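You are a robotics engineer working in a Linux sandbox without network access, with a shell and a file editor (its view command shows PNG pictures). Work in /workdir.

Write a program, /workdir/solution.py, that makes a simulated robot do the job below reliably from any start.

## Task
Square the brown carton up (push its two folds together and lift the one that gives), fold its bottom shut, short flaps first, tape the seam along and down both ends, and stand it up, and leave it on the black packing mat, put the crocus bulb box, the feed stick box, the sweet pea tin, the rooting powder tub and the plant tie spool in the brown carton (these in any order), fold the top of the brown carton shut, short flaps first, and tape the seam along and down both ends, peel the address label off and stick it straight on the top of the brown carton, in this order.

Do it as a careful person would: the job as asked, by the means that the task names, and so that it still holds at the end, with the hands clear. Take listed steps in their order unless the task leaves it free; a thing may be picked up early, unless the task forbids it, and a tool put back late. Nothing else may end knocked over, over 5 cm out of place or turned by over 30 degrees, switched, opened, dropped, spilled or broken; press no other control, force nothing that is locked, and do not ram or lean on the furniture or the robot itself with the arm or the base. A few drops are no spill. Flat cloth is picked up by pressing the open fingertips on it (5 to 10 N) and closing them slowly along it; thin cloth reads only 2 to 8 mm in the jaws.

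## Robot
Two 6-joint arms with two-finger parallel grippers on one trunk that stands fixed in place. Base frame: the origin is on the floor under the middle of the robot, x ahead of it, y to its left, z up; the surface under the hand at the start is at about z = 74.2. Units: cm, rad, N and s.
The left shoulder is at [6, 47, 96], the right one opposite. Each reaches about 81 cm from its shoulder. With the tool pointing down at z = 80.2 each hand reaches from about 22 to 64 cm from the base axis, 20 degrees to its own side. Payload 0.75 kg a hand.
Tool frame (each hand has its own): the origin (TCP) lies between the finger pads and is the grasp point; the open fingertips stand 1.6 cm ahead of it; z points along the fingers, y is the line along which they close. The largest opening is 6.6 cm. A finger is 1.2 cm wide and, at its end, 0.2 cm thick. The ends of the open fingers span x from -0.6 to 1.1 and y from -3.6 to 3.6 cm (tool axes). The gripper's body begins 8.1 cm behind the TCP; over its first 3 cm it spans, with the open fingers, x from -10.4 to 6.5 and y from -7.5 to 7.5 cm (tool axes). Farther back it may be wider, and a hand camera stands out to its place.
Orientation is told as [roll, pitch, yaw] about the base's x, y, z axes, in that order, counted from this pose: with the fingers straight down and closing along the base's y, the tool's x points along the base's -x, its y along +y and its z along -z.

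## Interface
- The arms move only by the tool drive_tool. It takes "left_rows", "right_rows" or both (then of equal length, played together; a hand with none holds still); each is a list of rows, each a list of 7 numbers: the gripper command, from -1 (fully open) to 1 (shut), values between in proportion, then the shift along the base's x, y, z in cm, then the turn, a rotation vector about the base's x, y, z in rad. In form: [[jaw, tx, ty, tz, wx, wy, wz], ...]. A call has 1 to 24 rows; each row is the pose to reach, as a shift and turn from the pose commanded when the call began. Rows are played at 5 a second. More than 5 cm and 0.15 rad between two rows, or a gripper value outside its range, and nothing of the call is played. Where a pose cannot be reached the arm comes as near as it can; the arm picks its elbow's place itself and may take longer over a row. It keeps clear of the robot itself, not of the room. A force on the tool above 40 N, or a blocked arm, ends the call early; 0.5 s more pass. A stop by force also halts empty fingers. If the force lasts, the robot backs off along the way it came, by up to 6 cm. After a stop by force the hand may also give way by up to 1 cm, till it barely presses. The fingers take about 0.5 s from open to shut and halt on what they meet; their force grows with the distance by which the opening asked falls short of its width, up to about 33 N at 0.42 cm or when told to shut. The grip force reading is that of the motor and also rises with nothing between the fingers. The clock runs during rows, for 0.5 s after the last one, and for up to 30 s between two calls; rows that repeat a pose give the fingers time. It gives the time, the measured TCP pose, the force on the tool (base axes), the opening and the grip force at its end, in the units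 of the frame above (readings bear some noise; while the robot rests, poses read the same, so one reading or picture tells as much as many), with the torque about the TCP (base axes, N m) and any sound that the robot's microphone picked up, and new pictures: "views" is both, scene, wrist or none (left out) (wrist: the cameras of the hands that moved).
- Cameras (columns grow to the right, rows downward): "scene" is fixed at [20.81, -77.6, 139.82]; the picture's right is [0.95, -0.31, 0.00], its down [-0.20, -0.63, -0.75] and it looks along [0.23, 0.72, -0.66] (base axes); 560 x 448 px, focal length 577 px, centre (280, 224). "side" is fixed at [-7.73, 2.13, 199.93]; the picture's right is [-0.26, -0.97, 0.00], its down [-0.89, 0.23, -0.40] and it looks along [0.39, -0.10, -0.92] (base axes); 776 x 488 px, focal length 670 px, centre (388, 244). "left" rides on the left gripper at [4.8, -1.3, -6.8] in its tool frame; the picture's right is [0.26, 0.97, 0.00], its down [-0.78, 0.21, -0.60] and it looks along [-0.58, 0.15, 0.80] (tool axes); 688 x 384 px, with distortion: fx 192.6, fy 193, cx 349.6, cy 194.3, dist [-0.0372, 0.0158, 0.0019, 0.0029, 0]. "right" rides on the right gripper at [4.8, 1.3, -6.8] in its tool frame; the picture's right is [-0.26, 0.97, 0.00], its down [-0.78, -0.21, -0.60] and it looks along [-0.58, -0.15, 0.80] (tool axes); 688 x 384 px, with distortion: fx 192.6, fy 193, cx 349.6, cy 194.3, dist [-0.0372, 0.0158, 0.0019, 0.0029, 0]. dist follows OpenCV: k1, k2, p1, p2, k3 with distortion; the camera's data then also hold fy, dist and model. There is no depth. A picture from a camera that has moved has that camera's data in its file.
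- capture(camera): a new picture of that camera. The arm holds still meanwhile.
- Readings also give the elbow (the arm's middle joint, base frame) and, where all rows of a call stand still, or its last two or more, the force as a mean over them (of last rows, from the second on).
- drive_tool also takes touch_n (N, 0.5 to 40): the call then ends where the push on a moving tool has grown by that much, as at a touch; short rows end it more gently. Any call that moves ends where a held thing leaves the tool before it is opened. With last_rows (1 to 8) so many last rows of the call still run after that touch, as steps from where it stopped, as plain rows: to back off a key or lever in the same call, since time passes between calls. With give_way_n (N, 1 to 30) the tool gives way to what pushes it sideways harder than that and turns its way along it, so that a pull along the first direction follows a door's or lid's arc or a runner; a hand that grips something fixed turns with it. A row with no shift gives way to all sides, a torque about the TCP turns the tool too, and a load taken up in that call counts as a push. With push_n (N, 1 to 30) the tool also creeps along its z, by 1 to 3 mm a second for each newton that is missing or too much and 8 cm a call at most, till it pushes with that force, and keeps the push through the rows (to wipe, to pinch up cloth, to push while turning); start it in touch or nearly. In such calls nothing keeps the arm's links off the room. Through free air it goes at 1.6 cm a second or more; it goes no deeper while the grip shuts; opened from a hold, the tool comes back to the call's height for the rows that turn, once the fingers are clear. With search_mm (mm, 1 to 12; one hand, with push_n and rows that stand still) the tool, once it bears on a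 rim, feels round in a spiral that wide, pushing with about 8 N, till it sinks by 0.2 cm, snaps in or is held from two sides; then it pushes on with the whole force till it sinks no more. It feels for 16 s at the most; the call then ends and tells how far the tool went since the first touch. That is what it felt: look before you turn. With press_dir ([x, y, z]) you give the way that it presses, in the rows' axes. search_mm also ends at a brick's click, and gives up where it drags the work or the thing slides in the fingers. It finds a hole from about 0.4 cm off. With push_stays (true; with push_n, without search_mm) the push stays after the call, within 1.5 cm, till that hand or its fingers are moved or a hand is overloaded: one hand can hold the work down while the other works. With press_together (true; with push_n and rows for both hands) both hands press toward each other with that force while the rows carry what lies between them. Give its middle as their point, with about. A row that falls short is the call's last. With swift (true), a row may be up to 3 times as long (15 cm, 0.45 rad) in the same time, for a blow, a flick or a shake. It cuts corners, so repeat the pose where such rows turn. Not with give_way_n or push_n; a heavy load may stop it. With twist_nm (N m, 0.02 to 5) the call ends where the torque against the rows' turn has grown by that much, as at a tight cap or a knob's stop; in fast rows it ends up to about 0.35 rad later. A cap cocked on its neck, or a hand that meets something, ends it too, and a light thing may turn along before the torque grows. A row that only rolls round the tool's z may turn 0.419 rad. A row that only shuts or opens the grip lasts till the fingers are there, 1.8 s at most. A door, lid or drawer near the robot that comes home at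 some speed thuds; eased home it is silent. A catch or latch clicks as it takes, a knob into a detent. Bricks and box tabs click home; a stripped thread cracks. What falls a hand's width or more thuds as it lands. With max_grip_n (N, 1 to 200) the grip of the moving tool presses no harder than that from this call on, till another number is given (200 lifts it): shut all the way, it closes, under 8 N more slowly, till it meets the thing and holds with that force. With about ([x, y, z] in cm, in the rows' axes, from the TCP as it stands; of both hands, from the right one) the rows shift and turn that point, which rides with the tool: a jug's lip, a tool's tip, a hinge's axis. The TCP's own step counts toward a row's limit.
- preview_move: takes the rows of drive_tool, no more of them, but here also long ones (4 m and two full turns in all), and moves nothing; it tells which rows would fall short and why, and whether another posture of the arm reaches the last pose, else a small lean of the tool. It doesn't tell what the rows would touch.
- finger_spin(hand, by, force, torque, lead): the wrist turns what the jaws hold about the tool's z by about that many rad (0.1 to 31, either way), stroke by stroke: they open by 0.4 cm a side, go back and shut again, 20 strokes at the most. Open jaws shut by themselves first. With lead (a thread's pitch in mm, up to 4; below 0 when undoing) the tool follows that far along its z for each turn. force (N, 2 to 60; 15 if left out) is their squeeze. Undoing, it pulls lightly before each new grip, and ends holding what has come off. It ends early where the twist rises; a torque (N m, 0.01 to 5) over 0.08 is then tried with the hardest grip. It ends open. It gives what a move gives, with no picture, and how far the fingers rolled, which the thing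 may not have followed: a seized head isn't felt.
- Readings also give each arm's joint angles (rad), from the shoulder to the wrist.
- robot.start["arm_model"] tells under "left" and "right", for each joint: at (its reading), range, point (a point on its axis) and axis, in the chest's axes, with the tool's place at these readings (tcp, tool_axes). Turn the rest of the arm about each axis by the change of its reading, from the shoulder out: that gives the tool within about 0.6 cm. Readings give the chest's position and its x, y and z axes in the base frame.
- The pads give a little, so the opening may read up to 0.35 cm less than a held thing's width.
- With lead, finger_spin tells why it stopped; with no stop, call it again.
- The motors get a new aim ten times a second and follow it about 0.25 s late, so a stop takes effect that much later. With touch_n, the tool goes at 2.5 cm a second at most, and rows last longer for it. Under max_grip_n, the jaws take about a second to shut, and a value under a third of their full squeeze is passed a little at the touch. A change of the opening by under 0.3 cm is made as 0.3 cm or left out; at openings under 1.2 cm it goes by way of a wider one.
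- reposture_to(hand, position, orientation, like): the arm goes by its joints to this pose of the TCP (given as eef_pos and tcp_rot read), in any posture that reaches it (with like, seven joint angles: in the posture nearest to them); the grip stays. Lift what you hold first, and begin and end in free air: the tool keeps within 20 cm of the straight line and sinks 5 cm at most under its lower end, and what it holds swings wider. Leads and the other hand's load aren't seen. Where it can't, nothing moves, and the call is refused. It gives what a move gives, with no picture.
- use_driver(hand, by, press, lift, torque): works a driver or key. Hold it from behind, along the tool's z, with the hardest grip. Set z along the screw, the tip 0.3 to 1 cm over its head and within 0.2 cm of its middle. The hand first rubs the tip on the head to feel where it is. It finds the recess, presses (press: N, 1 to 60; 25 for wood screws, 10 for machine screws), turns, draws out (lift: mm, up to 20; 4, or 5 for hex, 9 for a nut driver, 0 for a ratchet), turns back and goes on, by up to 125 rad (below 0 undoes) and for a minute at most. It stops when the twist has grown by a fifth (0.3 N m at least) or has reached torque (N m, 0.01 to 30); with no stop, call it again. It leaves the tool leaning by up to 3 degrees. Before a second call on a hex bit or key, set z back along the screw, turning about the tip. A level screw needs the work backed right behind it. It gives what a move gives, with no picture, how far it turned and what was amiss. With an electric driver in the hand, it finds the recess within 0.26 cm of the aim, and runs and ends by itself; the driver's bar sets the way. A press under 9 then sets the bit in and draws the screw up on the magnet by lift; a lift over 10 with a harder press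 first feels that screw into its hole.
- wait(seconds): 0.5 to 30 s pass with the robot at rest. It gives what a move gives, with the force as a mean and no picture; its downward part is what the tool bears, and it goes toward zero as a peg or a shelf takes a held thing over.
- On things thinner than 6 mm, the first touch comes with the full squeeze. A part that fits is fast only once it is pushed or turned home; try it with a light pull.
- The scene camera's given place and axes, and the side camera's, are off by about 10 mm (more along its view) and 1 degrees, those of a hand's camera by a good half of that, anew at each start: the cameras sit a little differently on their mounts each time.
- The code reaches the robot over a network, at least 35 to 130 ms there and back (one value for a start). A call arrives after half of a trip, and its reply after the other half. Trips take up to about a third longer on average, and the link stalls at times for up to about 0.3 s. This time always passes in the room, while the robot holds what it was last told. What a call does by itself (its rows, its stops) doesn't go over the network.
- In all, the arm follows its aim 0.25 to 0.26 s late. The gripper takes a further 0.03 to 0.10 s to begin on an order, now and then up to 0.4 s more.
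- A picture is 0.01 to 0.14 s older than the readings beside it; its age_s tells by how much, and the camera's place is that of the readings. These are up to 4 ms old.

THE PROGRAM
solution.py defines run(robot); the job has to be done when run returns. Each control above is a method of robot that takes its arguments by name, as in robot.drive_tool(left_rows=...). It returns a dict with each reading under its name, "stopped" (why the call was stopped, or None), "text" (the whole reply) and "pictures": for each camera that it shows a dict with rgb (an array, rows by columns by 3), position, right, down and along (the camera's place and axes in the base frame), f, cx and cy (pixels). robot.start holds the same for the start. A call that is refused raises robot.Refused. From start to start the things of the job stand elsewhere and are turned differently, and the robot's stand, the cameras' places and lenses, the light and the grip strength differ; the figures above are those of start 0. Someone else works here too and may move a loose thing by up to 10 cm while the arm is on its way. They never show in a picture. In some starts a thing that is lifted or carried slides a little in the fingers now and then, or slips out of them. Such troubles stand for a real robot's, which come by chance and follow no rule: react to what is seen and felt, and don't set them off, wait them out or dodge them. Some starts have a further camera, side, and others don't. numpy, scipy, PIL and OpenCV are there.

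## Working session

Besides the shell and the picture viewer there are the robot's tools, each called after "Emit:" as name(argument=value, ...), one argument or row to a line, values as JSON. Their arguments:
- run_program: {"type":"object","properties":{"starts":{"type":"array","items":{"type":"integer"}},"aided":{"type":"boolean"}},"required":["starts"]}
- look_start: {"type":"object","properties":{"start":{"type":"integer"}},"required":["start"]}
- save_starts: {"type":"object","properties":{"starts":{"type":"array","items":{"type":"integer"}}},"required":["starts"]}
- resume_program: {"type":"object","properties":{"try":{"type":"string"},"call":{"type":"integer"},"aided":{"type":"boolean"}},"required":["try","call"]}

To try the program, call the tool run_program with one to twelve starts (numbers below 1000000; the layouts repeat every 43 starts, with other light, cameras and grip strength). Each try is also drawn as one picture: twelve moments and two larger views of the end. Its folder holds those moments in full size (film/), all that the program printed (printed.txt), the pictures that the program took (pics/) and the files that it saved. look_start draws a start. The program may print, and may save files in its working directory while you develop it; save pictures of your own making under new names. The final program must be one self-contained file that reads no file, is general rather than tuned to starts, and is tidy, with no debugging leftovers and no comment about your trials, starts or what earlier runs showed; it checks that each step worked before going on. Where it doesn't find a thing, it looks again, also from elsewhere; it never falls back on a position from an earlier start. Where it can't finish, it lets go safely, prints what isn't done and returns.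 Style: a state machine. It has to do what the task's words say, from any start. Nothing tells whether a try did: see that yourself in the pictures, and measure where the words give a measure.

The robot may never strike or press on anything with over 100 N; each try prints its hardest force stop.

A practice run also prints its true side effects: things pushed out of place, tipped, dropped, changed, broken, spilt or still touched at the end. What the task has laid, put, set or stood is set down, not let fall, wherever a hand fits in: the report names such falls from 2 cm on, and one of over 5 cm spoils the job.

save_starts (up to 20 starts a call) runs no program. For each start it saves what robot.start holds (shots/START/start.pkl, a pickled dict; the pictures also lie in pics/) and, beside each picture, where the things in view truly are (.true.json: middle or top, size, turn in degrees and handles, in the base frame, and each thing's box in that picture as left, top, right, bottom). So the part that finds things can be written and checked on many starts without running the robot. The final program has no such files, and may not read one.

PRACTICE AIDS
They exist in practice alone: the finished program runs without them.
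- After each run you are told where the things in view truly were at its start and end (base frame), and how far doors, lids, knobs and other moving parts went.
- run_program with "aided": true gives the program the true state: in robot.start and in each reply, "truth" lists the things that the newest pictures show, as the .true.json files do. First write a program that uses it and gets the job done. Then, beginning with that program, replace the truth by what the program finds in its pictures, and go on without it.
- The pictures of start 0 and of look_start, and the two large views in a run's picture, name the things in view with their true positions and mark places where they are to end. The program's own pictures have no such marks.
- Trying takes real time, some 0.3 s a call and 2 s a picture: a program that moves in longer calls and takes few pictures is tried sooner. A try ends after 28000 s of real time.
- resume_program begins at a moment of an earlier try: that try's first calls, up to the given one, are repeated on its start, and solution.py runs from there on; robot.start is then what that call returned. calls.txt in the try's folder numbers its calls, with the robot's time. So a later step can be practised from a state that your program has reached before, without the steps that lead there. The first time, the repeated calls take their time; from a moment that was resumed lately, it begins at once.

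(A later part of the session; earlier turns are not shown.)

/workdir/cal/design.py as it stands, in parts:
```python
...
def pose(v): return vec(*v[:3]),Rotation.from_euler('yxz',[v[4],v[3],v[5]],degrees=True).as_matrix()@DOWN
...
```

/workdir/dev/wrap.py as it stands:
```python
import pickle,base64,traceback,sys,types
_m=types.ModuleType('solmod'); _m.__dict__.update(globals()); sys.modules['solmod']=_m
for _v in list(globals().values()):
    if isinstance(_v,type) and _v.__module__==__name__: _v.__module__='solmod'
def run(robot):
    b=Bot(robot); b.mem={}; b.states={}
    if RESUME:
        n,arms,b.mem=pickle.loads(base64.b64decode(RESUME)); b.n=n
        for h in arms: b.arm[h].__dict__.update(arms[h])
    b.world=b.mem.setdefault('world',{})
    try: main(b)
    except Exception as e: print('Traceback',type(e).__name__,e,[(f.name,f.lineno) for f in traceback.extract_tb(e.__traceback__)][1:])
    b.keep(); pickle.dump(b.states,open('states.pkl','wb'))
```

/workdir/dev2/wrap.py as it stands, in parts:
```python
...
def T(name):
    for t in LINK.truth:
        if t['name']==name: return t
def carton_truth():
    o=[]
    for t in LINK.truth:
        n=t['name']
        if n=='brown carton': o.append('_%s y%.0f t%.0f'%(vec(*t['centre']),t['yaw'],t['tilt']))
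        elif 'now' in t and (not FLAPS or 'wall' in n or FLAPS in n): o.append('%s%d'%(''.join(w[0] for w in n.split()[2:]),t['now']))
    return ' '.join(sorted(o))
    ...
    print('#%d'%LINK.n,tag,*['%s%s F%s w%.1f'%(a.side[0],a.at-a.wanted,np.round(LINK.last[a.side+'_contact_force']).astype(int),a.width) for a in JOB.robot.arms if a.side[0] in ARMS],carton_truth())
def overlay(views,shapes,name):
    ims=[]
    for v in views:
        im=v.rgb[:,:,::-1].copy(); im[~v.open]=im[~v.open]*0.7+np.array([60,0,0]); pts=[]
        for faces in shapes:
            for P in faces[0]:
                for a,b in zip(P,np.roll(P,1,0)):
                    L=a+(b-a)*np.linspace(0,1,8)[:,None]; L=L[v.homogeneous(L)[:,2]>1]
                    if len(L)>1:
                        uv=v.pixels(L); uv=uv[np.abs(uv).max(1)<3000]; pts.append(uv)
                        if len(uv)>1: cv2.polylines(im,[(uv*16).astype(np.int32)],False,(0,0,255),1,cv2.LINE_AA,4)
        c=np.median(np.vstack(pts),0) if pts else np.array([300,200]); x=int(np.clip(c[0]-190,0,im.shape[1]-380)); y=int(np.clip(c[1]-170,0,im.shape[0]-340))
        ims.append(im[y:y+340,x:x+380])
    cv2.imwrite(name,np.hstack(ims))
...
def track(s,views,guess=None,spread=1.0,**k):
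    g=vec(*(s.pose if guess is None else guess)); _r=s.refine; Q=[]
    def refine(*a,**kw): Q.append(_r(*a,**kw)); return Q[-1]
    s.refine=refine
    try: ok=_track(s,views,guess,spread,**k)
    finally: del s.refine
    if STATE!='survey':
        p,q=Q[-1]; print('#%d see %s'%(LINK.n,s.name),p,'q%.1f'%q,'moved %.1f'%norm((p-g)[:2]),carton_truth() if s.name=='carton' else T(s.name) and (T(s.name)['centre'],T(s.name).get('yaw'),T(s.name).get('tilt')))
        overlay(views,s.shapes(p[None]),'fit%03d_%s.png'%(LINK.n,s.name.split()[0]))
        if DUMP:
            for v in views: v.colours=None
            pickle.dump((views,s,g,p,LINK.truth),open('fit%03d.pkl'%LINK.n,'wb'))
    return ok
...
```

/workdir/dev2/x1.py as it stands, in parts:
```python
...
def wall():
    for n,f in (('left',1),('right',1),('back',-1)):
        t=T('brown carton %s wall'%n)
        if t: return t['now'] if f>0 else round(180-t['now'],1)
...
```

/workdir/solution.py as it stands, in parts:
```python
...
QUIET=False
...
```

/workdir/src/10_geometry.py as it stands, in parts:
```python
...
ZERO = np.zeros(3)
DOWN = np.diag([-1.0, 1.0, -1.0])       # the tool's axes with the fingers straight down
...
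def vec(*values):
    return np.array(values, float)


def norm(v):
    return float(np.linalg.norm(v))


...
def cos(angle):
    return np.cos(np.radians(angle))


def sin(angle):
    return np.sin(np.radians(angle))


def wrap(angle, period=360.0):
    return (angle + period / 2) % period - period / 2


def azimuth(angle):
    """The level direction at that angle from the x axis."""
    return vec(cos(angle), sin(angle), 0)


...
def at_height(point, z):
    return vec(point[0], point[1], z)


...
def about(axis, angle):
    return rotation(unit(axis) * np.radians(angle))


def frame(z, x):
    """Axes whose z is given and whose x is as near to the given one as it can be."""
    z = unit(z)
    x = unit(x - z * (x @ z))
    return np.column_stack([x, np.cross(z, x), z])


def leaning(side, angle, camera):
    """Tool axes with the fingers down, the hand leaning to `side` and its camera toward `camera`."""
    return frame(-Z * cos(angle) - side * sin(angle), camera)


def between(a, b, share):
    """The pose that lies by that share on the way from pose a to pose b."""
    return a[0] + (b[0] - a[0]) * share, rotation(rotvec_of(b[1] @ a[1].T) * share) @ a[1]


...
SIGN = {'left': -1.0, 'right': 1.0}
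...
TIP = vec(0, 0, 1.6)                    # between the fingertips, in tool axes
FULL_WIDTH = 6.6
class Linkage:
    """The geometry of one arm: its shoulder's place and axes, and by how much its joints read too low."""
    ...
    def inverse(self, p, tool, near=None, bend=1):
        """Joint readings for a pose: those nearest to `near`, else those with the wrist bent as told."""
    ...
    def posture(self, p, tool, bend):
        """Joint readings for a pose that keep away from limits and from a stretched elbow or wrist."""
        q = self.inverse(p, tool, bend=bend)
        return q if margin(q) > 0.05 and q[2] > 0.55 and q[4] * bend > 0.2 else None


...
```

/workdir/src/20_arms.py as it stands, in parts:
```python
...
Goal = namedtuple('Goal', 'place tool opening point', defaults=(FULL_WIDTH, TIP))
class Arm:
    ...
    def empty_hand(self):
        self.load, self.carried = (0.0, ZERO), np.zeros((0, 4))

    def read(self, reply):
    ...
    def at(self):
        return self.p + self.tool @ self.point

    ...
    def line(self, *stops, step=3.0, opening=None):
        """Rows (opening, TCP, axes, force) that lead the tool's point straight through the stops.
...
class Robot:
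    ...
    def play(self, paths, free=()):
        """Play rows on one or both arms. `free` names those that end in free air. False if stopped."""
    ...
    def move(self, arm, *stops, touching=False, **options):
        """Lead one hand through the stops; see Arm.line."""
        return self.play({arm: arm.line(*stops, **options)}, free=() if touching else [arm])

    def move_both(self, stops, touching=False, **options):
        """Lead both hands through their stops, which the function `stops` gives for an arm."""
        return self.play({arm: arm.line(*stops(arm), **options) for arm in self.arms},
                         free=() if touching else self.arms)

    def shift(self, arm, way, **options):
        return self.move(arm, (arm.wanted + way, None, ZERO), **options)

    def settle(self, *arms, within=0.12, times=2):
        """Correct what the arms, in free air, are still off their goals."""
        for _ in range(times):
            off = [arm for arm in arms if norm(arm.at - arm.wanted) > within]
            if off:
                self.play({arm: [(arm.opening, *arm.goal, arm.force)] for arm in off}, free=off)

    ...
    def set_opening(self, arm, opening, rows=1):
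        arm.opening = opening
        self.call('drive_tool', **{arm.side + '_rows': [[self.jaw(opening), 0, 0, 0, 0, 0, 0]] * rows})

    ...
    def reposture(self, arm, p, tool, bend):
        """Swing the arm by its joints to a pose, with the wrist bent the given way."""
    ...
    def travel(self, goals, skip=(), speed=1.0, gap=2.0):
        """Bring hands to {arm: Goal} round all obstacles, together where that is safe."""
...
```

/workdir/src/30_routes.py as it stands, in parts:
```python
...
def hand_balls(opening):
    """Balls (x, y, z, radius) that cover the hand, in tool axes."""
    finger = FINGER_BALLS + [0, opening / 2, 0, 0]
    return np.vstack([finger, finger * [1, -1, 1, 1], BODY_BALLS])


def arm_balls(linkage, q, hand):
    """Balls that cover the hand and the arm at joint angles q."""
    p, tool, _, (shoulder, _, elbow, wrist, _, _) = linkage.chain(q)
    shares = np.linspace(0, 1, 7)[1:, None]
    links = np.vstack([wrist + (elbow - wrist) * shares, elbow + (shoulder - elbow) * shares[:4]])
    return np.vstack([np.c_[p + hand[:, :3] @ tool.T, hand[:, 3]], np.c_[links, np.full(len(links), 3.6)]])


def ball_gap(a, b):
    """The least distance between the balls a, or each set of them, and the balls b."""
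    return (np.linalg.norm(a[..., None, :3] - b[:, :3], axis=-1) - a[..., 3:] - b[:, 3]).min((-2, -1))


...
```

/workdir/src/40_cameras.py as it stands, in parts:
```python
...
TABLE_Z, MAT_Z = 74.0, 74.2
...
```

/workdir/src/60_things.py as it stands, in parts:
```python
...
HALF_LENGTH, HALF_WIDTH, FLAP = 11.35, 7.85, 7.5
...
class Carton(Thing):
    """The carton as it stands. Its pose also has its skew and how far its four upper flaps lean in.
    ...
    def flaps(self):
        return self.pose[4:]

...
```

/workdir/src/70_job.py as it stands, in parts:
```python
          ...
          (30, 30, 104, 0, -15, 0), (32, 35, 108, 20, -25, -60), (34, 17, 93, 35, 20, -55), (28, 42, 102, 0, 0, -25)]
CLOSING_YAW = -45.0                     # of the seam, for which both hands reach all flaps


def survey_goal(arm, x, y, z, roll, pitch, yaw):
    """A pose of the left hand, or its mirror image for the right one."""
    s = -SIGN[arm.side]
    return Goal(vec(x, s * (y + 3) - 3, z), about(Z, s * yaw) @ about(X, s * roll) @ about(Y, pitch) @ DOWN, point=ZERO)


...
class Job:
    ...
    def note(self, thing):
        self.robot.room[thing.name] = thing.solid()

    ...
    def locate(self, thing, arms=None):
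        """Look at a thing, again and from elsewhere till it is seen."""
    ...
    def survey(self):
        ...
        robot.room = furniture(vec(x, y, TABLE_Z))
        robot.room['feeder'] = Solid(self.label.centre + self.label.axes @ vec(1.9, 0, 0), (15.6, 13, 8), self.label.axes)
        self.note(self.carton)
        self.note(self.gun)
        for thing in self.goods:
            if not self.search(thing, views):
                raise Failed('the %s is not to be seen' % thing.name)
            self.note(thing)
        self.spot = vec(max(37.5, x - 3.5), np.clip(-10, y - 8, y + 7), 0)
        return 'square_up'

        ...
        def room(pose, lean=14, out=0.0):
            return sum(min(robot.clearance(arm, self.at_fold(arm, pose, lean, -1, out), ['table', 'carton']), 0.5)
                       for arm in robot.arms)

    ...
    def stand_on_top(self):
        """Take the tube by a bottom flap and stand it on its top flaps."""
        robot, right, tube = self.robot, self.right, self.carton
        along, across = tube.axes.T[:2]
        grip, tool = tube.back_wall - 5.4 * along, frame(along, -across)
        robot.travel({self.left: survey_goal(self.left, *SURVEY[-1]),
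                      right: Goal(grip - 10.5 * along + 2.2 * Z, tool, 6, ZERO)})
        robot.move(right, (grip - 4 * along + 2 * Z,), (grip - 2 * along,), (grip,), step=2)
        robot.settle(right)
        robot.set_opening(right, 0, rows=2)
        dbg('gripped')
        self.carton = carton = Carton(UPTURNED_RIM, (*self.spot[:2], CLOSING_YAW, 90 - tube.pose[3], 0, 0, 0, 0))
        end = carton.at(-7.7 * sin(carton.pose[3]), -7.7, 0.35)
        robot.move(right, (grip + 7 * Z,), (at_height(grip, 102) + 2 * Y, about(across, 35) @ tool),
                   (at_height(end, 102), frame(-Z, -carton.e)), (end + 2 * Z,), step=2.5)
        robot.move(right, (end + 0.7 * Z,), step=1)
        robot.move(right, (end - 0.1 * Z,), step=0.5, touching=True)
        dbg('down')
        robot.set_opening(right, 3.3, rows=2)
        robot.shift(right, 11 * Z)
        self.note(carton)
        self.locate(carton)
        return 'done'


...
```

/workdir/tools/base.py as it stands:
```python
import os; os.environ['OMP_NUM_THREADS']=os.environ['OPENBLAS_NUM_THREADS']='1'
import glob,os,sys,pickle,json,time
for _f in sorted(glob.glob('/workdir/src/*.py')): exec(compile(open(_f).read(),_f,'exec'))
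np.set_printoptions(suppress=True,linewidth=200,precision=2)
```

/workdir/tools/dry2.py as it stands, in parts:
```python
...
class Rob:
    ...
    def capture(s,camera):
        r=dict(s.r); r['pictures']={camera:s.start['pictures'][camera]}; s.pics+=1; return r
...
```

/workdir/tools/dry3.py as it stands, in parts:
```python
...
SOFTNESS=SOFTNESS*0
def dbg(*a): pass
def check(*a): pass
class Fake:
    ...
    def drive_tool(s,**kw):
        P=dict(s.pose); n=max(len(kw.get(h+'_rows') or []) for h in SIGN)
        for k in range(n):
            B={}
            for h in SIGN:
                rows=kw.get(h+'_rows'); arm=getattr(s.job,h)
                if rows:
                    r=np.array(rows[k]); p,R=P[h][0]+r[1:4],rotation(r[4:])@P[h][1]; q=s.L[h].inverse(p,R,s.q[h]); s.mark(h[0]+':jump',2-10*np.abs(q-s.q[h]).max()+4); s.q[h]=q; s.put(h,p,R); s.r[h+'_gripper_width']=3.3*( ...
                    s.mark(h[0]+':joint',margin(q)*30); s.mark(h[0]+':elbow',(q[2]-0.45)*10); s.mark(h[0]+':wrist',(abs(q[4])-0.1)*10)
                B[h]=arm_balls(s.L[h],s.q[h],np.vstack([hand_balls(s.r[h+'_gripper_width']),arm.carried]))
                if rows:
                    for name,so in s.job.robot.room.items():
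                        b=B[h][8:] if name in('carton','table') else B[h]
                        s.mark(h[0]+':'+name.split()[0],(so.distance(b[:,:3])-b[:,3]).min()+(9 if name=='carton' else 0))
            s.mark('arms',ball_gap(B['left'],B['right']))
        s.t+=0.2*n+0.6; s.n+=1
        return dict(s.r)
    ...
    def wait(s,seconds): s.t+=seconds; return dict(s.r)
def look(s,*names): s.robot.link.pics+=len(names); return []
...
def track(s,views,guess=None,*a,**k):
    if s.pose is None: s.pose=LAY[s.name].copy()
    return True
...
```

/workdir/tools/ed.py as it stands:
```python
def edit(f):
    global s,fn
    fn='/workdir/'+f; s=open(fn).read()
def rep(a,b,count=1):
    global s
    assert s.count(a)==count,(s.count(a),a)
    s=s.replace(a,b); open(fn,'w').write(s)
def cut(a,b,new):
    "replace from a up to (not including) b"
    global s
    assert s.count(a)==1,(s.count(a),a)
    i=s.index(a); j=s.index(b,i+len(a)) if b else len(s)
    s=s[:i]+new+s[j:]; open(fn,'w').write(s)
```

```bash
cd /workdir && cat > /tmp/e.py <<'EOF'
exec(open('/workdir/tools/ed.py').read())
edit('src/70_job.py')
rep('''        self.locate(carton)
        return 'done'
''','''        return 'fold_short_flaps'

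    def fold_short_flaps(self):
        for which in (0, 1):
            self.locate(self.carton)
            self.fold_short_flap(which)
        return 'seal'

    def fold_short_flap(self, which):
        """Press on the flap's edge with the sloping back of a finger, then pinch it against its wall."""
        robot, right, carton = self.robot, self.right, self.carton
        way, angle = (1, -1)[which], carton.flaps[which]
        out, hinge = way * azimuth(carton.pose[2] - carton.pose[3]), carton.at(11.15 * way)
        upright = frame(-Z, np.cross(out, Z) * way)

        def tool(lean):
            return about(np.cross(out, Z), lean) @ upright

        def on_edge(angle, force=0.0, up=0.0):
            edge = hinge + FLAP * (Z * cos(angle) - out * sin(angle))
            return edge + 2.5 * (out * cos(24) - Z * sin(24)) + up * Z, tool(42), -force * (Z + 0.2 * out)

        robot.travel({right: Goal(*on_edge(angle - 5, 0, 3)[:2], FULL_WIDTH, TIP - 3.5 * Y * np.sign(upright[:, 1] @ out))})
        robot.move(right, on_edge(angle, 0, 1))
        robot.move(right, on_edge(angle), on_edge(angle + 2, 3.5),
                   *[on_edge(step, np.interp(step, (20, 40), (7, 4.2))) for step in np.arange(angle + 12, 62, 8)],
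                   *[(hinge - 5.4 * out + up * Z, tool(lean), -4.9 * Z) for up, lean in ((1.5, 29), (0.7, 10), (0.1, 0))],
                   (hinge - 4.2 * out - 3 * Z, about(np.cross(Z, upright[:, 0]), 10) @ upright), step=1, touching=True)
        robot.set_opening(right, 2.1)
        dbg('pinched')
        robot.wait(3)
        robot.set_opening(right, 5.5)
        robot.shift(right, 12 * Z)
        carton.pose[4 + which] = 90

    def seal(self):
        """Fold the long flaps down, hold them, and tape the seam."""
        self.locate(self.carton)
        self.fold_long_flaps()
        self.locate(self.carton, [self.right])
        self.take_gun()
        self.tape_seam()
        self.put_gun_back()
        self.locate(self.carton)
        return 'done'

    def fold_long_flaps(self):
        """Push both flaps down at once; then the left fingers, astride the seam, take them over."""
        robot, left, right, carton = self.robot, self.left, self.right, self.carton
        e, n = carton.e, carton.n
        tools = {left: leaning(0.64 * n - 0.77 * e, 50, -0.77 * n - 0.64 * e) @ about(Z, -20), right: leaning(-n, 24, -n)}
        first = {left: carton.flaps[2] - 12, right: carton.flaps[3] - 12}

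        def on_flap(arm, angle, force=0.0, up=0.0, back=0.0):
            out, late = -SIGN[arm.side] * n, np.clip((angle - 40) / 45, 0, 1)
            face = out * cos(angle) + Z * sin(angle)
            place = (carton.at(late * (1.2 if arm is right else -2.2), 0, 0.35 + up) + (7.7 + back) * out
                     + (5.3 - 0.8 * late) * (Z * cos(angle) - out * sin(angle)) + 0.5 * face)
            return place, tools[arm], -force * face

        robot.travel({arm: Goal(*on_flap(arm, first[arm], 0, 4, 3)[:2], opening)
                      for arm, opening in ((right, FULL_WIDTH), (left, 0))})
        robot.move_both(lambda arm: [on_flap(arm, first[arm], 0, 0.5, 1)])
        robot.move_both(lambda arm: [on_flap(arm, angle, 2) for angle in np.linspace(first[arm], 40, 11)]
                        + [on_flap(arm, angle, force) for angle, force in np.linspace((46, 4), (90, 12), 8)], touching=True)
        dbg('down')
        robot.play({right: right.line((right.wanted + 2.5 * e,), step=1.5),
                    left: left.line(*[on_flap(left, *step) for step in ((88, 8), (86, 4), (80, 0), (70, 0, 0.5),
                                                                        (60, 0, 1, 1), (50, 0, 2, 2))])}, free=[left])
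        robot.move(left, (carton.at(-5, 2, 7), leaning(-e, 48, -Z)), opening=FULL_WIDTH)
        robot.move(left, (carton.at(-5, 1, 3), None, -2 * Z), (carton.at(-5, 0, 0.55), None, -16 * Z), step=1, touching=True)
        robot.move(right, (None, None, ZERO), (right.wanted + 5 * Z - 3 * n,))
        dbg('held')
        carton.pose[4:] = 90
        self.note(carton)

    # ------------------------------------------------------------------------ taping

    def rolling_up(self, shares):
        """Stops for the roller's lower end while the gun, which is too heavy to lift flat, rolls upright on it."""
        lying, upright = frame(-Z, self.gun.axes[:, 0]), gun_tool(CLOSING_YAW, 10)
        tools = [between((ZERO, lying), (ZERO, upright), share)[1] for share in shares]
        return [(at_height(self.gun.pose, TABLE_Z + 0.1 + 1.2 * norm(tool[:2, 2])), tool) for tool in tools]

    def at_handle(self, up=0.0):
        axes = self.gun.axes
        return at_height(self.gun.pose, 76 + up) + axes @ vec(-18.6, 3.36, 0), axes @ about(X, 9) @ frame(-Z, X)

    def take_gun(self):
        robot, right = self.robot, self.right
        robot.travel({right: Goal(self.at_handle(24)[0], DOWN, 4.3, ZERO)})
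        robot.reposture(right, *self.at_handle(20), -1)
        robot.move(right, self.at_handle(16))
        check(self.gun.track(self.eyes.look('right', 'scene')), 'the tape gun is not to be seen')
        robot.move(right, self.at_handle(6))
        robot.move(right, self.at_handle(), step=1.2)
        robot.settle(right)
        robot.set_opening(right, 0, rows=2)
        dbg('gun')
        check(abs(right.width - 2.05) < 0.5, 'the tape gun is not in the hand')
        del robot.room[self.gun.name]
        right.point, right.load = ROLLER + 2.9 * Z, (0.002, GUN_MIDDLE)
        robot.move(right, *self.rolling_up(np.linspace(0.12, 1, 17)), touching=True)
        right.load, right.carried = (0.005, GUN_MIDDLE), GUN_BALLS
        robot.move(right, (at_height(self.gun.pose, 80),))

    def put_gun_back(self):
        robot, right = self.robot, self.right
        stops = self.rolling_up(np.linspace(1, 0.125, 15))
        robot.travel({right: Goal(stops[0][0] + 6.7 * Z, stops[0][1], 0, ROLLER + 2.9 * Z)})
        robot.move(right, (stops[0][0] + 1.2 * Z,), step=1.5)
        right.load = (0.002, GUN_MIDDLE)
        robot.move(right, *stops, touching=True)
        right.empty_hand()
        right.point = ZERO
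        robot.move(right, self.at_handle(), step=1, touching=True)
        robot.set_opening(right, 4.3, rows=2)
        self.note(self.gun)
        robot.move(right, self.at_handle(20))
        self.gun.track(self.eyes.look('right', 'scene'))
        robot.reposture(right, self.at_handle(24)[0], DOWN, 1)

    def tape_seam(self):
        """Roll the tape up one end wall, along the seam and down the other wall, where the blade cuts it."""
        robot, left, right, carton = self.robot, self.left, self.right, self.carton

        def roller(s, up, tilt, along=0.0, down=0.0):
            return carton.at(s, 0, up), gun_tool(carton.pose[2], tilt), along * carton.e - down * Z

        def roll(*steps, touching=True):
            robot.move(right, *[roller(*step) for step in steps], step=1, touching=touching)
            gun_dbg(carton)

        robot.travel({right: Goal(*roller(15, -5.3, -10)[:2], 0, ROLLER)})
        robot.settle(right)
        gun_dbg(carton)
        roll((12.7, -5.3, -10), (12.6, -5.3, -10, -4))
        roll((12.6, 0.5, -10, -4))
        roll((11.8, 1.8, -10, -3, -1), (9.5, 1.8, -10, -1, 2), (8.5, 1.8, -10, 0, 8), (2.5, 1.8, -5, 0, 8))
        robot.move(left, (None, None, ZERO), (left.wanted + 3 * Z - carton.e,))
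        side, hold = azimuth(carton.pose[2] + 125), carton.at(1, 4, 0.55)
        robot.travel({left: Goal(hold + 10 * (side + Z), leaning(side, 45, -Z), 0)})
        roll((-3.5, 1.8, 10, 0, 8), (-9.5, 1.8, 45, 0, 8))
        robot.move(left, (hold + 1.5 * Z,))
        robot.move(left, (hold, None, -16 * Z), touching=True)
        roll((-11.6, 1.7, 54, 0, 5), (-13.1, 1, 57, 0, 2), (-13.5, -0.3, 59), (-13.1, -1, 59))
        roll((-12.5, -1.3, 59, 4), (-12.5, -4.6, 59, 4))
        for up, tilt in ((-5, 54), (-5.4, 49), (-5.8, 44), (-6.2, 39)):
            roll((-12.5, up, tilt, 4))
        roll((-15.5, -6.4, 35), (-18, -6.4, 29), (-18, 5, 23), touching=False)
        robot.move(left, (None, None, ZERO), (hold + 6 * (Z + carton.n),))
''')
rep('''def survey_goal(''','''ROLLER, GUN_MIDDLE = vec(18.6, 3.36, -0.9), vec(8.6, -0.6, -0.9)       # of the gun in the hand, in tool axes
GUN_BALLS = np.array([[*ROLLER, 3.2], [15, 1, -.9, 3.5], [8.1, -2.3, -.9, 6.2], [-4.9, 0, -.9, 2.5], [-9, 0, -.9, 2]])


def gun_tool(yaw, tilt):
    """Tool axes that stand the gun on its roller over a seam at that yaw, the handle tilted to lead the way."""
    return frame(azimuth(yaw + 90), azimuth(yaw) * sin(tilt) - Z * cos(tilt))


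def survey_goal(''')
rep("CLOSING_YAW = -45.0                     # of the seam, for which both hands reach all flaps\n\n\n","CLOSING_YAW = -45.0                     # of the seam, for which both hands reach all flaps\n")
edit('dev2/wrap.py')
rep("def overlay(","""def gun_dbg(carton,cam='scene'):
    if QUIET: return
    LINK.capture(camera=cam); R=JOB.right; e,n,c=carton.e,carton.n,carton.at(); d=R.at-c; g=T('red tape gun'); tr=''
    if g:
        v=vec(*g['handles'][0])-g['centre']; th=np.degrees(np.arctan2(-v@e,v[2]))-10.2; p=g['centre']+gun_tool(carton.pose[2],th)@vec(14.15,5.05,0)-c; tr=vec(p@e,p@n,p[2],th)
    print('#%d'%LINK.n,vec(d@e,d@n,d[2]),'true',tr,'F',np.round(np.array(LINK.last['right_contact_force'])@carton.axes).astype(int),'w%.2f'%R.width,true_carton(carton))
def true_carton(carton):
    t=T('brown carton')
    if not t: return ''
    e=azimuth(t['yaw']); c=vec(*t['centre'])-7.67*np.cross(Z,e)*(1 if carton.rim<90 else -1); d=c-carton.at()
    return 'carton off %s'%vec(d@carton.e,d@carton.n,wrap(t['yaw']-carton.pose[2],180))
def overlay(""")
rep("carton_truth() if s.name=='carton' else","(true_carton(s) if hasattr(s,'rim') else '')+carton_truth() if s.name=='carton' else")
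edit('tools/dry3.py')
rep("def dbg(*a): pass","def dbg(*a): pass\ngun_dbg=dbg")
EOF
python3 /tmp/e.py; python3 tools/dry3.py gap=-0.3 2>&1 | sed 's/square_up\[[^]]*\]//' | awk 'NF>1' | tail -40
```

```text
0 FAIL seal the left arm cannot reach [45. -8. 99.] [250, 359] 
1 seal[r:table -2.0, r:tape -3.2] 
2  seal[r:table -2.0, r:tape -3.2] 
3  seal[r:table -2.0, r:tape -3.2] 
4  seal[r:table -2.0, r:tape -3.2] 
5 seal[r:table -2.0, r:tape -3.2] 
6 FAIL seal the left arm cannot reach [45. -8. 99.] [250, 359] 
7 seal[r:table -2.0, r:tape -3.2] 
8 seal[r:table -2.0, r:tape -3.2] 
9 seal[r:table -2.0, r:tape -3.2] 
10  seal[r:table -2.0, r:tape -3.2] 
11 seal[r:table -2.0, r:tape -3.2] 
12 FAIL seal the right arm cannot reach [ 46. -53.  96.] [249, 300] 
13  seal[r:table -2.0, r:tape -3.2] 
14 seal[r:table -2.0, r:tape -3.2] 
15  seal[r:table -2.0, r:tape -3.2] 
16 seal[r:table -2.0, r:tape -3.2] 
17  FAIL seal the left arm cannot reach [ 44. -10.  97.] [250, 352] 
18 seal[r:table -2.0, r:tape -3.2] 
19  FAIL seal the left arm cannot reach [45. -8. 99.] [250, 359] 
20  seal[r:table -2.0, r:tape -3.2] 
21 seal[r:table -2.0, r:tape -3.2] 
22  FAIL seal the right arm cannot reach [ 46. -59.  96.] [249, 300] 
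23 seal[r:table -2.0, r:tape -3.2] 
24 seal[r:table -2.0, r:tape -3.2] 
26 seal[r:table -2.0, r:tape -3.2] 
27 seal[r:table -2.0, r:tape -3.2] 
28 seal[r:table -2.0, r:tape -3.2] 
29 seal[r:table -2.0, r:tape -3.2] 
30 seal[r:table -2.0, r:tape -3.2] 
31 seal[r:table -2.0, r:tape -3.2] 
32 seal[r:table -2.0, r:tape -3.2] 
33  seal[r:table -2.0, r:tape -3.2] 
34 seal[r:table -2.0, r:tape -3.2] 
35  seal[r:table -2.0, r:tape -3.2] 
36  seal[r:table -2.0, r:tape -3.2] 
37 seal[r:table -2.0, r:tape -3.2] 
38 seal[r:table -2.0, r:tape -3.2] 
39 seal[r:table -2.0, r:tape -3.2] 
```

```bash
cd /workdir && cat > /tmp/t.py <<'EOF'
exec(open('/workdir/tools/vw.py').read())
G=pickle.load(open('/workdir/cal/guns.pkl','rb')); L=Linkage('right')
for st in (12,22,21,0,13,33,2):
    g=G[st]; ax=about(Z,g[2])
    for up in (20,14,0):
        p=at_height(g,76+up)+ax@vec(-18.6,3.36,0); print(st,g,up,L.inverse(p,ax@about(X,9)@frame(-Z,X),bend=-1))
print(np.array([G[s] for s in G]).min(0),np.array([G[s] for s in G]).max(0))
# second hold
Ll=Linkage('left')
for c in ((37.5,-15),(40,-15),(43,-17),(40,-10)):
  ca=Carton(91.8,(*c,-45,0,90,90,90,90)); e=ca.e
  right=[arm_balls(L,L.inverse(ca.at(s,0,up)-gun_tool(-45,t)@ROLLER,gun_tool(-45,t),bend=-1),np.vstack([hand_balls(2),GUN_BALLS])) for s,up,t in((2.5,1.8,-5),(-3.5,1.8,10),(-9.5,1.8,45),(-13,0,59),(-12.5,-5,59),(-18,5,23))]
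  print(c)
  for az in (125,135,145,155):
    o=[]
    for lean in (45,52,60):
      for cam in (-1,1):
        side=azimuth(-45+az); R=leaning(side,lean,cam*Z); q=Ll.posture(ca.at(1,4,.55)-R@TIP,R,1); q2=Ll.posture(ca.at(1,4,.55)+10*Z+10*side-R@TIP,R,1)
        o.append('%5s'%('-' if q is None else '%.1f'%min(ball_gap(arm_balls(Ll,q,hand_balls(0)),b) for b in right[2:]))+'%5s'%('-' if q2 is None else '%.1f'%min(ball_gap(arm_balls(Ll,q2,hand_balls(0)),b) for b in right[:3])))
    print(az,' |'.join(o))
EOF
python3 /tmp/t.py
```

```text
12 [ 65.2  -50.62  18.37] 20 [-0.22  0.26  1.57 -3.   -1.39 -0.57]
12 [ 65.2  -50.62  18.37] 14 [-0.22  0.33  1.68 -3.   -1.22 -0.6 ]
12 [ 65.2  -50.62  18.37] 0 [-0.22  0.6   1.78 -2.96 -0.85 -0.66]
22 [ 64.86 -55.84  19.29] 20 [-0.34  0.3   1.51 -3.02 -1.43 -0.7 ]
22 [ 64.86 -55.84  19.29] 14 [-0.34  0.37  1.62 -3.01 -1.26 -0.73]
22 [ 64.86 -55.84  19.29] 0 [-0.34  0.63  1.72 -2.99 -0.9  -0.78]
21 [ 58.24 -38.12  17.35] 20 [ 0.1   0.01  1.9  -2.98 -1.26 -0.25]
21 [ 58.24 -38.12  17.35] 14 [ 0.1   0.1   2.01 -2.97 -1.07 -0.29]
21 [ 58.24 -38.12  17.35] 0 [ 0.1   0.43  2.12 -2.88 -0.63 -0.41]
0 [ 56.55 -55.39   4.26] 20 [-0.29 -0.02  1.95 -2.99 -1.28 -0.41]
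0 [ 56.55 -55.39   4.26] 14 [-0.29  0.06  2.06 -2.97 -1.08 -0.45]
0 [ 56.55 -55.39   4.26] 0 [-0.29  0.41  2.17 -2.89 -0.63 -0.57]
13 [ 66.24 -37.53   9.9 ] 20 [ 0.15  0.26  1.57 -2.98 -1.32 -0.06]
13 [ 66.24 -37.53   9.9 ] 14 [ 0.15  0.33  1.69 -2.97 -1.14 -0.09]
13 [ 66.24 -37.53   9.9 ] 0 [ 0.15  0.59  1.79 -2.92 -0.77 -0.18]
33 [ 64.74 -39.41   4.6 ] 20 [ 0.16  0.2   1.65 -2.98 -1.28  0.03]
33 [ 64.74 -39.41   4.6 ] 14 [ 0.16  0.28  1.76 -2.97 -1.1  -0.  ]
33 [ 64.74 -39.41   4.6 ] 0 [ 0.16  0.56  1.87 -2.9  -0.72 -0.1 ]
2 [ 57.89 -47.51  13.12] 20 [-0.13 -0.    1.92 -2.99 -1.28 -0.41]
2 [ 57.89 -47.51  13.12] 14 [-0.13  0.08  2.04 -2.98 -1.08 -0.44]
2 [ 57.89 -47.51  13.12] 0 [-0.13  0.42  2.15 -2.9  -0.64 -0.56]
[ 56.16 -55.84 -10.52] [ 69.97 -35.26  24.25]
(37.5, -15)
125     -  6.8 |    -  6.8 |  1.3  6.9 |  1.3  6.9 |  2.3  6.9 |  2.3  6.9
135  -0.5  5.3 | -0.5  5.5 | -0.1  5.5 | -0.1  5.7 |  0.8  5.7 |  0.8  5.9
145  -1.3  3.2 | -1.3  3.3 | -1.1  3.3 | -1.1  3.5 | -0.6  3.5 | -0.6  3.6
155  -2.4  1.0 | -2.4  1.0 | -2.3  1.0 | -2.3  1.1 | -2.1  1.1 | -2.1  1.3
(40, -15)
125     -  6.8 |    -  6.8 |    -  6.9 |    -  6.9 |  2.3  6.9 |  2.3  6.9
135  -0.5  5.3 | -0.5  5.5 | -0.1  5.5 | -0.1  5.7 |  0.8  5.7 |  0.8  5.9
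145  -1.3  3.2 | -1.3  3.3 | -1.1  3.3 | -1.1  3.5 | -0.6  3.5 | -0.6  3.6
155  -2.4  1.0 | -2.4  1.0 | -2.3  1.0 | -2.3  1.1 | -2.1  1.1 | -2.1  1.3
(43, -17)
125     -    - |    -    - |    -    - |    -    - |    -  6.9 |    -  6.9
135     -  5.3 |    -  5.5 |    -  5.5 |    -  5.7 |    -  5.7 |    -  5.9
145     -  3.2 |    -  3.3 | -1.1  3.3 | -1.1  3.5 | -0.6  3.5 | -0.6  3.6
155     -  1.0 |    -  1.0 | -2.3  1.0 | -2.3  1.1 | -2.1  1.1 | -2.1  1.3
(40, -10)
125   0.7  6.8 |  0.7  6.8 |  1.3  6.9 |  1.3  6.9 |  2.3  6.9 |  2.3  6.9
135  -0.5  5.3 | -0.5  5.5 | -0.1  5.5 | -0.1  5.7 |  0.8  5.7 |  0.8  5.9
145  -1.3  3.2 | -1.3  3.3 | -1.1  3.3 | -1.1  3.5 | -0.6  3.5 | -0.6  3.6
155  -2.4  1.0 | -2.4  1.0 | -2.3  1.0 | -2.3  1.1 | -2.1  1.1 | -2.1  1.3
```

```bash
cd /workdir && cat > /tmp/e.py <<'EOF'
exec(open('/workdir/tools/ed.py').read())
edit('src/70_job.py')
rep("np.clip(-10, y - 8, y + 7)","np.clip(-10, y - 8, y + 8)")
rep("about(X, 9) @","about(X, 10.5) @")
rep('''        robot.travel({right: Goal(self.at_handle(24)[0], DOWN, 4.3, ZERO)})
        robot.reposture(right, *self.at_handle(20), -1)
        robot.move(right, self.at_handle(16))
''','''        self.bend_right_wrist(-1)
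        robot.travel({right: Goal(*self.at_handle(13), 4.3, ZERO)})
''')
rep('''        robot.move(right, self.at_handle(20))
''','''        robot.move(right, self.at_handle(13))
''')
rep("        robot.reposture(right, self.at_handle(24)[0], DOWN, 1)\n","        self.bend_right_wrist(1)\n")
rep('''    def take_gun(self):''','''    def bend_right_wrist(self, bend):
        """Swing the wrist over to its other bend, at a place with free air all round."""
        place, tools = vec(36, -48, 95), {1: DOWN, -1: about(X, 20) @ frame(-Z, X)}
        if self.right.bend != bend:
            self.robot.travel({self.right: Goal(place, tools[-bend], self.right.opening, ZERO)})
            self.robot.reposture(self.right, place, tools[bend], bend)

    def take_gun(self):''')
rep("leaning(side, 45, -Z), 0)})","leaning(side, 58, -Z), 0)})")
edit('tools/dry3.py')
rep("b=B[h][8:] if name in('carton','table') else B[h]","b=B[h][8:] if name in('carton','table') or (name=='tape gun' and s.q[h][4]<0) else B[h]\n                        if name=='table' and len(arm.carried): b=np.delete(B[h],np.r_[:8,25:25+len(arm.carried)],0)")
EOF
python3 /tmp/e.py; python3 tools/dry3.py gap=0.3 2>&1 | sed 's/square_up\[[^]]*\]//' | awk 'NF>1' | tail -40; ./mk FLAPS=bottom
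```

```text
0 stand_on_top[r:stand 0.1] seal[l:planter -0.7] 
3  stand_on_top[r:stand 0.1] 
4  seal[l:planter -0.0] 
6  seal[l:planter -0.7] 
10  seal[l:planter -0.0] 
19  stand_on_top[r:stand 0.1] seal[l:planter -0.7] 
26  stand_on_top[r:stand 0.0] 
35  stand_on_top[r:stand 0.1] seal[l:planter -0.0] 
38  stand_on_top[r:stand 0.0] 
```

Emit:
run_program(
  starts=[9],
  aided=true,
)

```text
start 9: the program ran to its end; ended at 198 s after 112 calls; force stops 1, the hardest at 40 N; side effects: sw carton right bottom is still touched; sw carton front bottom is still touched; picture: runs/090_start9/film.png
truly, at the start (base frame, cm): brown carton middle [43.5, 0.5, 74.4], turned -90.0 degrees; black packing mat top [43.5, -7.0, 74.2], turned 90.0 degrees; crocus bulb box middle [34.0, 24.7, 76.0], turned 116.0 degrees; brown carton inside top [39.0, 0.5, 82.0], turned -90.0 degrees; feed stick box middle [46.3, 31.3, 75.2], turned -90.0 degrees; sweet pea tin middle [55.9, 26.1, 75.1], turned -70.0 degrees; rooting powder tub middle [63.9, 21.2, 76.0], turned -90.0 degrees; plant tie spool middle [64.1, 12.9, 76.0], turned -165.0 degrees; address label middle [66.5, -17.0, 81.5], turned -90.0 degrees; brown carton back bottom flap middle [34.6, -14.5, 75.3], turned to 0.0 degrees (shut 90.0, open 0.0); brown carton back wall middle [43.5, -14.5, 75.3], turned to 178.0 degrees (shut 90.0, open 0.0); brown carton front bottom flap middle [34.6, 0.5, 74.4], turned to 0.0 degrees (shut 90.0, open 0.0); brown carton left bottom flap middle [35.0, 4.0, 75.0], turned to 0.0 degrees (shut 90.0, open 0.0); brown carton left wall middle [43.5, 4.0, 75.0], turned to 2.0 degrees (shut 90.0, open 0.0); brown carton back top flap middle [52.4, -14.5, 75.3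], turned to 0.0 degrees (shut 90.0, open 0.0); brown carton front top flap middle [52.4, 0.5, 74.4], turned to 0.0 degrees (shut 90.0, open 0.0)
truly, at the end (base frame, cm): brown carton middle [42.6, -8.0, 87.4], turned 145.0 degrees; black packing mat top [43.5, -7.0, 74.2], turned 90.0 degrees; crocus bulb box middle [34.0, 24.7, 76.0], turned 116.0 degrees; brown carton inside top [38.0, -14.3, 91.8], turned 145.0 degrees; feed stick box middle [46.3, 31.3, 75.2], turned -90.0 degrees; sweet pea tin middle [55.9, 26.1, 75.1], turned -70.0 degrees; rooting powder tub middle [63.9, 21.2, 76.0], turned -90.0 degrees; plant tie spool middle [64.1, 12.9, 76.0], turned -165.0 degrees; address label middle [66.5, -17.0, 81.5], turned -90.0 degrees; brown carton right bottom flap middle [31.5, -9.7, 89.3], turned to 126.1 degrees (shut 90.0, open 0.0); brown carton right wall middle [29.1, -8.0, 86.7], turned to 89.9 degrees (shut 90.0, open 0.0); brown carton front bottom flap middle [42.1, -7.9, 96.3], turned to 1.4 degrees (shut 90.0, open 0.0); brown carton back bottom flap middle [35.2, -18.0, 94.6], turned to 53.0 degrees (shut 90.0, open 0.0); red tape gun middle [47.9, -35.8, 76.9], turned 5.0 degrees; brown carton right top flap middle [29.5, -8.2, 78.2], turned to -0.0 degrees (shut 90.0, open 0.0); brown carton front top flap middle [43.0, -8.3, 78.5], turned to 0.9 degrees (shut 90.0, open 0.0)
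truly, parts that move: brown carton back bottom flap turns from 90 (shut) to 0 (open) degrees: 0 at the start, -2.4 to 90.9 on the way, 53 at the end; brown carton back wall turns from 90 (shut) to 0 (open) degrees: 178 at the start, 45 to 178 on the way, 90 at the end; brown carton front bottom flap turns from 90 (shut) to 0 (open) degrees: 0 at the start, 0 to 1.4 on the way, 1.4 at the end; brown carton left bottom flap turns from 90 (shut) to 0 (open) degrees: 0 at the start, 0 to 150.9 on the way, 87.8 at the end; brown carton left wall turns from 90 (shut) to 0 (open) degrees: 2 at the start, 2 to 135 on the way, 87.9 at the end; brown carton back top flap turns from 90 (shut) to 0 (open) degrees: 0 at the start, -1.8 to 1.3 on the way, 1.2 at the end; brown carton front top flap turns from 90 (shut) to 0 (open) degrees: 0 at the start, 0 to 1.1 on the way, 0.9 at the end; brown carton left top flap turns from 90 (shut) to 0 (open) degrees: 0 at the start, 0 to 0 on the way, -0 at the end
 _[40.8 -0.2 74.6] y-90 t1 bw156 lbf0 lw23 rbf0 rw23
  #47 STOP stopped in row 12 (left hand): the force on the tool passed its limit at 40 N (the readings are from after the
#47 70 l[0. 0. 0.] F[ 2 -2  1] w5.3 r[0. 0. 0.] F[ 1 -2  3] w6.6 _[41.9 -2.  76.3] y-91 t7 bw156 lbf0 lw23 rbf0 rw23
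#48 92 l[0.6 0.2 0.6] F[ 6 -4 -7] w5.3 r[0.3 0.8 1.5] F[ 1  0 15] w6.6 _[41.4 -8.9 75. ] y-90 t3 bbf0 bw82 lbf0 lw97 rw97
#50 132 l[ 0.7 -0.2  1.3] F[ 6 -3 -3] w5.3 r[0.  0.7 0.7] F[-5 -8  1] w6.6 _[41.3 -8.9 74.4] y-90 t0 bbf0 bw45 lw134 rbf0 rw134
#56 see carton [41.2 -9.7  0.1 91. ] q1.6 moved 0.6 _[41.4 -9.5 74.4] y-89 t0 bbf0 bw89 lbf0 lw90 rbf0 rw90
== #56 t92 stand_on_top
#62 gripped l[-0.4  0.1  0. ] F[ 3 -1  1] w6.6 r[-0.1 -0.   0.2] F[-1  1  5] w0.3 _[41.8 -9.4 74.4] y-90 t0 bbf0 bw89 fbf0 lbf0 lw90 rbf0 rw90
#66 down l[-0.4  0.1 -0. ] F[3 0 0] w6.6 r[0.1 0.2 0.6] F[ 1  3 12] w0.3 _[45.9 -4.7 86.8] y135 t90 bbf0 bw92 lbf0 lw88 rbf0 rw88
== #68 t118 fold_short_flaps
#72 see carton [ 39.9 -10.2 -45.2   1.    6.1   7.2   2.8   2.4] q1.6 moved 0.5 carton off [0.4 0.3 0.2]_[45.8 -4.8 86.8] y135 t90 bbf0 bw92 fbf0 lbf0 lw88 rbf0 rw88
#77 pinched l[-0.1 -0.1  0.1] F[-4  1  0] w6.6 r[-0.3 -0.2 -0.2] F[4 3 3] w2.2 _[45.7 -5.3 86.8] y134 t90 bbf-1 bw91 fbf0 lbf150 lw88 rbf0
#84 see carton [ 40.4 -11.5 -46.2   1.1 135.8  10.3   0.9  -0.2] q1.6 moved 1.4 carton off [0.3 0.3 0.2]_[46.4 -6.1 86.8] y134 t90 bbf-1 bw91 fbf0 lbf87 lw88 rbf0 rw88
  #89 STOP stopped in row 1 (right hand): the held thing left the tool; the commanded pose is now the measured one
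#89 pinched l[ 0.1 -0.1  0.1] F[1 0 0] w6.6 r[-0.2 -0.3 -0.6] F[0 0 0] w2.1 _[46.3 -6.1 86.8] y136 t90 bbf-1 bw92 fbf0 rbf154 rw87
== #92 t163 seal
#96 see carton [ 39.6 -10.8 -43.7   2.5 165.  105.5   0.6   1. ] q1.7 moved 1.1 carton off [ 0.4  0.3 -0.3]_[45.5 -5.3 86.8] y136 t90 bbf-1 bw92 fbf0 lbf87 lw87 rbf89 rw87
#99 down l[ 0.7  1.5 -3. ] F[1 4 1] w0.0 r[-0.4 -0.1 -0.1] F[-5 -1 18] w6.6 _[42.5 -7.3 86.8] y145 t90 bbf90 bw92 fbf1 lbf90 lw87 rbf90
#103 held l[ 0.   1.1 -2.7] F[2 0 7] w6.6 r[ 0.1  0.  -0.4] F[5 5 1] w6.6 _[42.6 -8.1 87.4] y145 t91 bbf53 bw90 fbf1 lbf87 rbf126 rw90
#107 see carton [ 39.2 -15.1 -41.2   7.2 141.9 119.5 159.1 129. ] q1.5 moved 4.4 carton off [-1.2 -0.1  6.2]_[42.6 -8.1 87.4] y145 t91 bbf53 fbf1 lbf87 rbf126 rw90
#112 see tape gun [ 61.6 -40.2   4.7] q0.8 moved 0.2 None
Traceback Failed the tape gun is not to be seen [('seal', 1375), ('take_gun', 1434), ('check', 29)]
end #112 t197 real 181
```

```bash
cd /workdir && ls runs/090_start9/film runs/090_start9/*.png; python3 -c "
import cv2,numpy as np,glob
r='runs/090_start9/'
a=cv2.imread(r+'fit096_carton.png'); b=np.hstack([cv2.imread(r+'fit107_carton.png'),cv2.imread(r+'fit112_tape.png')[:,:380]])[:,:1140]
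cv2.imwrite('tmp/a.png',np.vstack([a,b]))"; sed -n 95,104p runs/090_start9/calls.txt | cut -c1-200
```

```text
runs/090_start9/film.png
runs/090_start9/fit031_carton.png
runs/090_start9/fit056_carton.png
runs/090_start9/fit072_carton.png
runs/090_start9/fit084_carton.png
runs/090_start9/fit096_carton.png
runs/090_start9/fit107_carton.png
runs/090_start9/fit112_tape.png

runs/090_start9/film:
00_0s.png
01_20s.png
02_46s.png
03_52s.png
04_70s.png
05_92s.png
06_104s.png
07_122s.png
08_144s.png
09_163s.png
10_185s.png
11_198s.png
95 166.1 s capture
96 166.2 s capture
97 169.6 s drive_tool
98 170.6 s drive_tool
99 175.2 s drive_tool
100 177.5 s drive_tool
101 181.3 s drive_tool
102 183.7 s drive_tool
103 185.3 s drive_tool
104 188.2 s drive_tool
```

View /workdir/tmp/a.png

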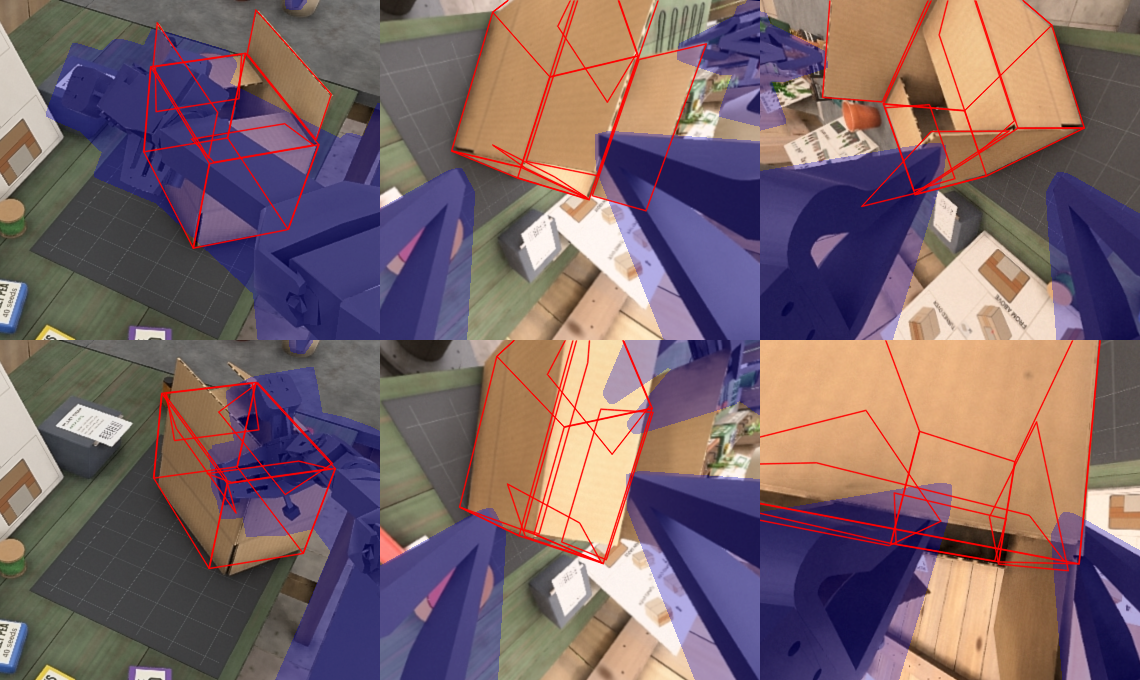

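```bash
cd /workdir && ls runs/090_start9/pics | tail -4; python3 -c "
import cv2,numpy as np,glob
r='runs/090_start9/'
f=sorted(glob.glob(r+'pics/*right.png'))[-1]
a=cv2.imread(f); b=cv2.imread(r+'fit112_tape.png')[:,:380]
cv2.imwrite('tmp/a.png',np.hstack([a[:340],b]))"
```

```text
133_right.json
133_right.png
134_scene.json
134_scene.png
```

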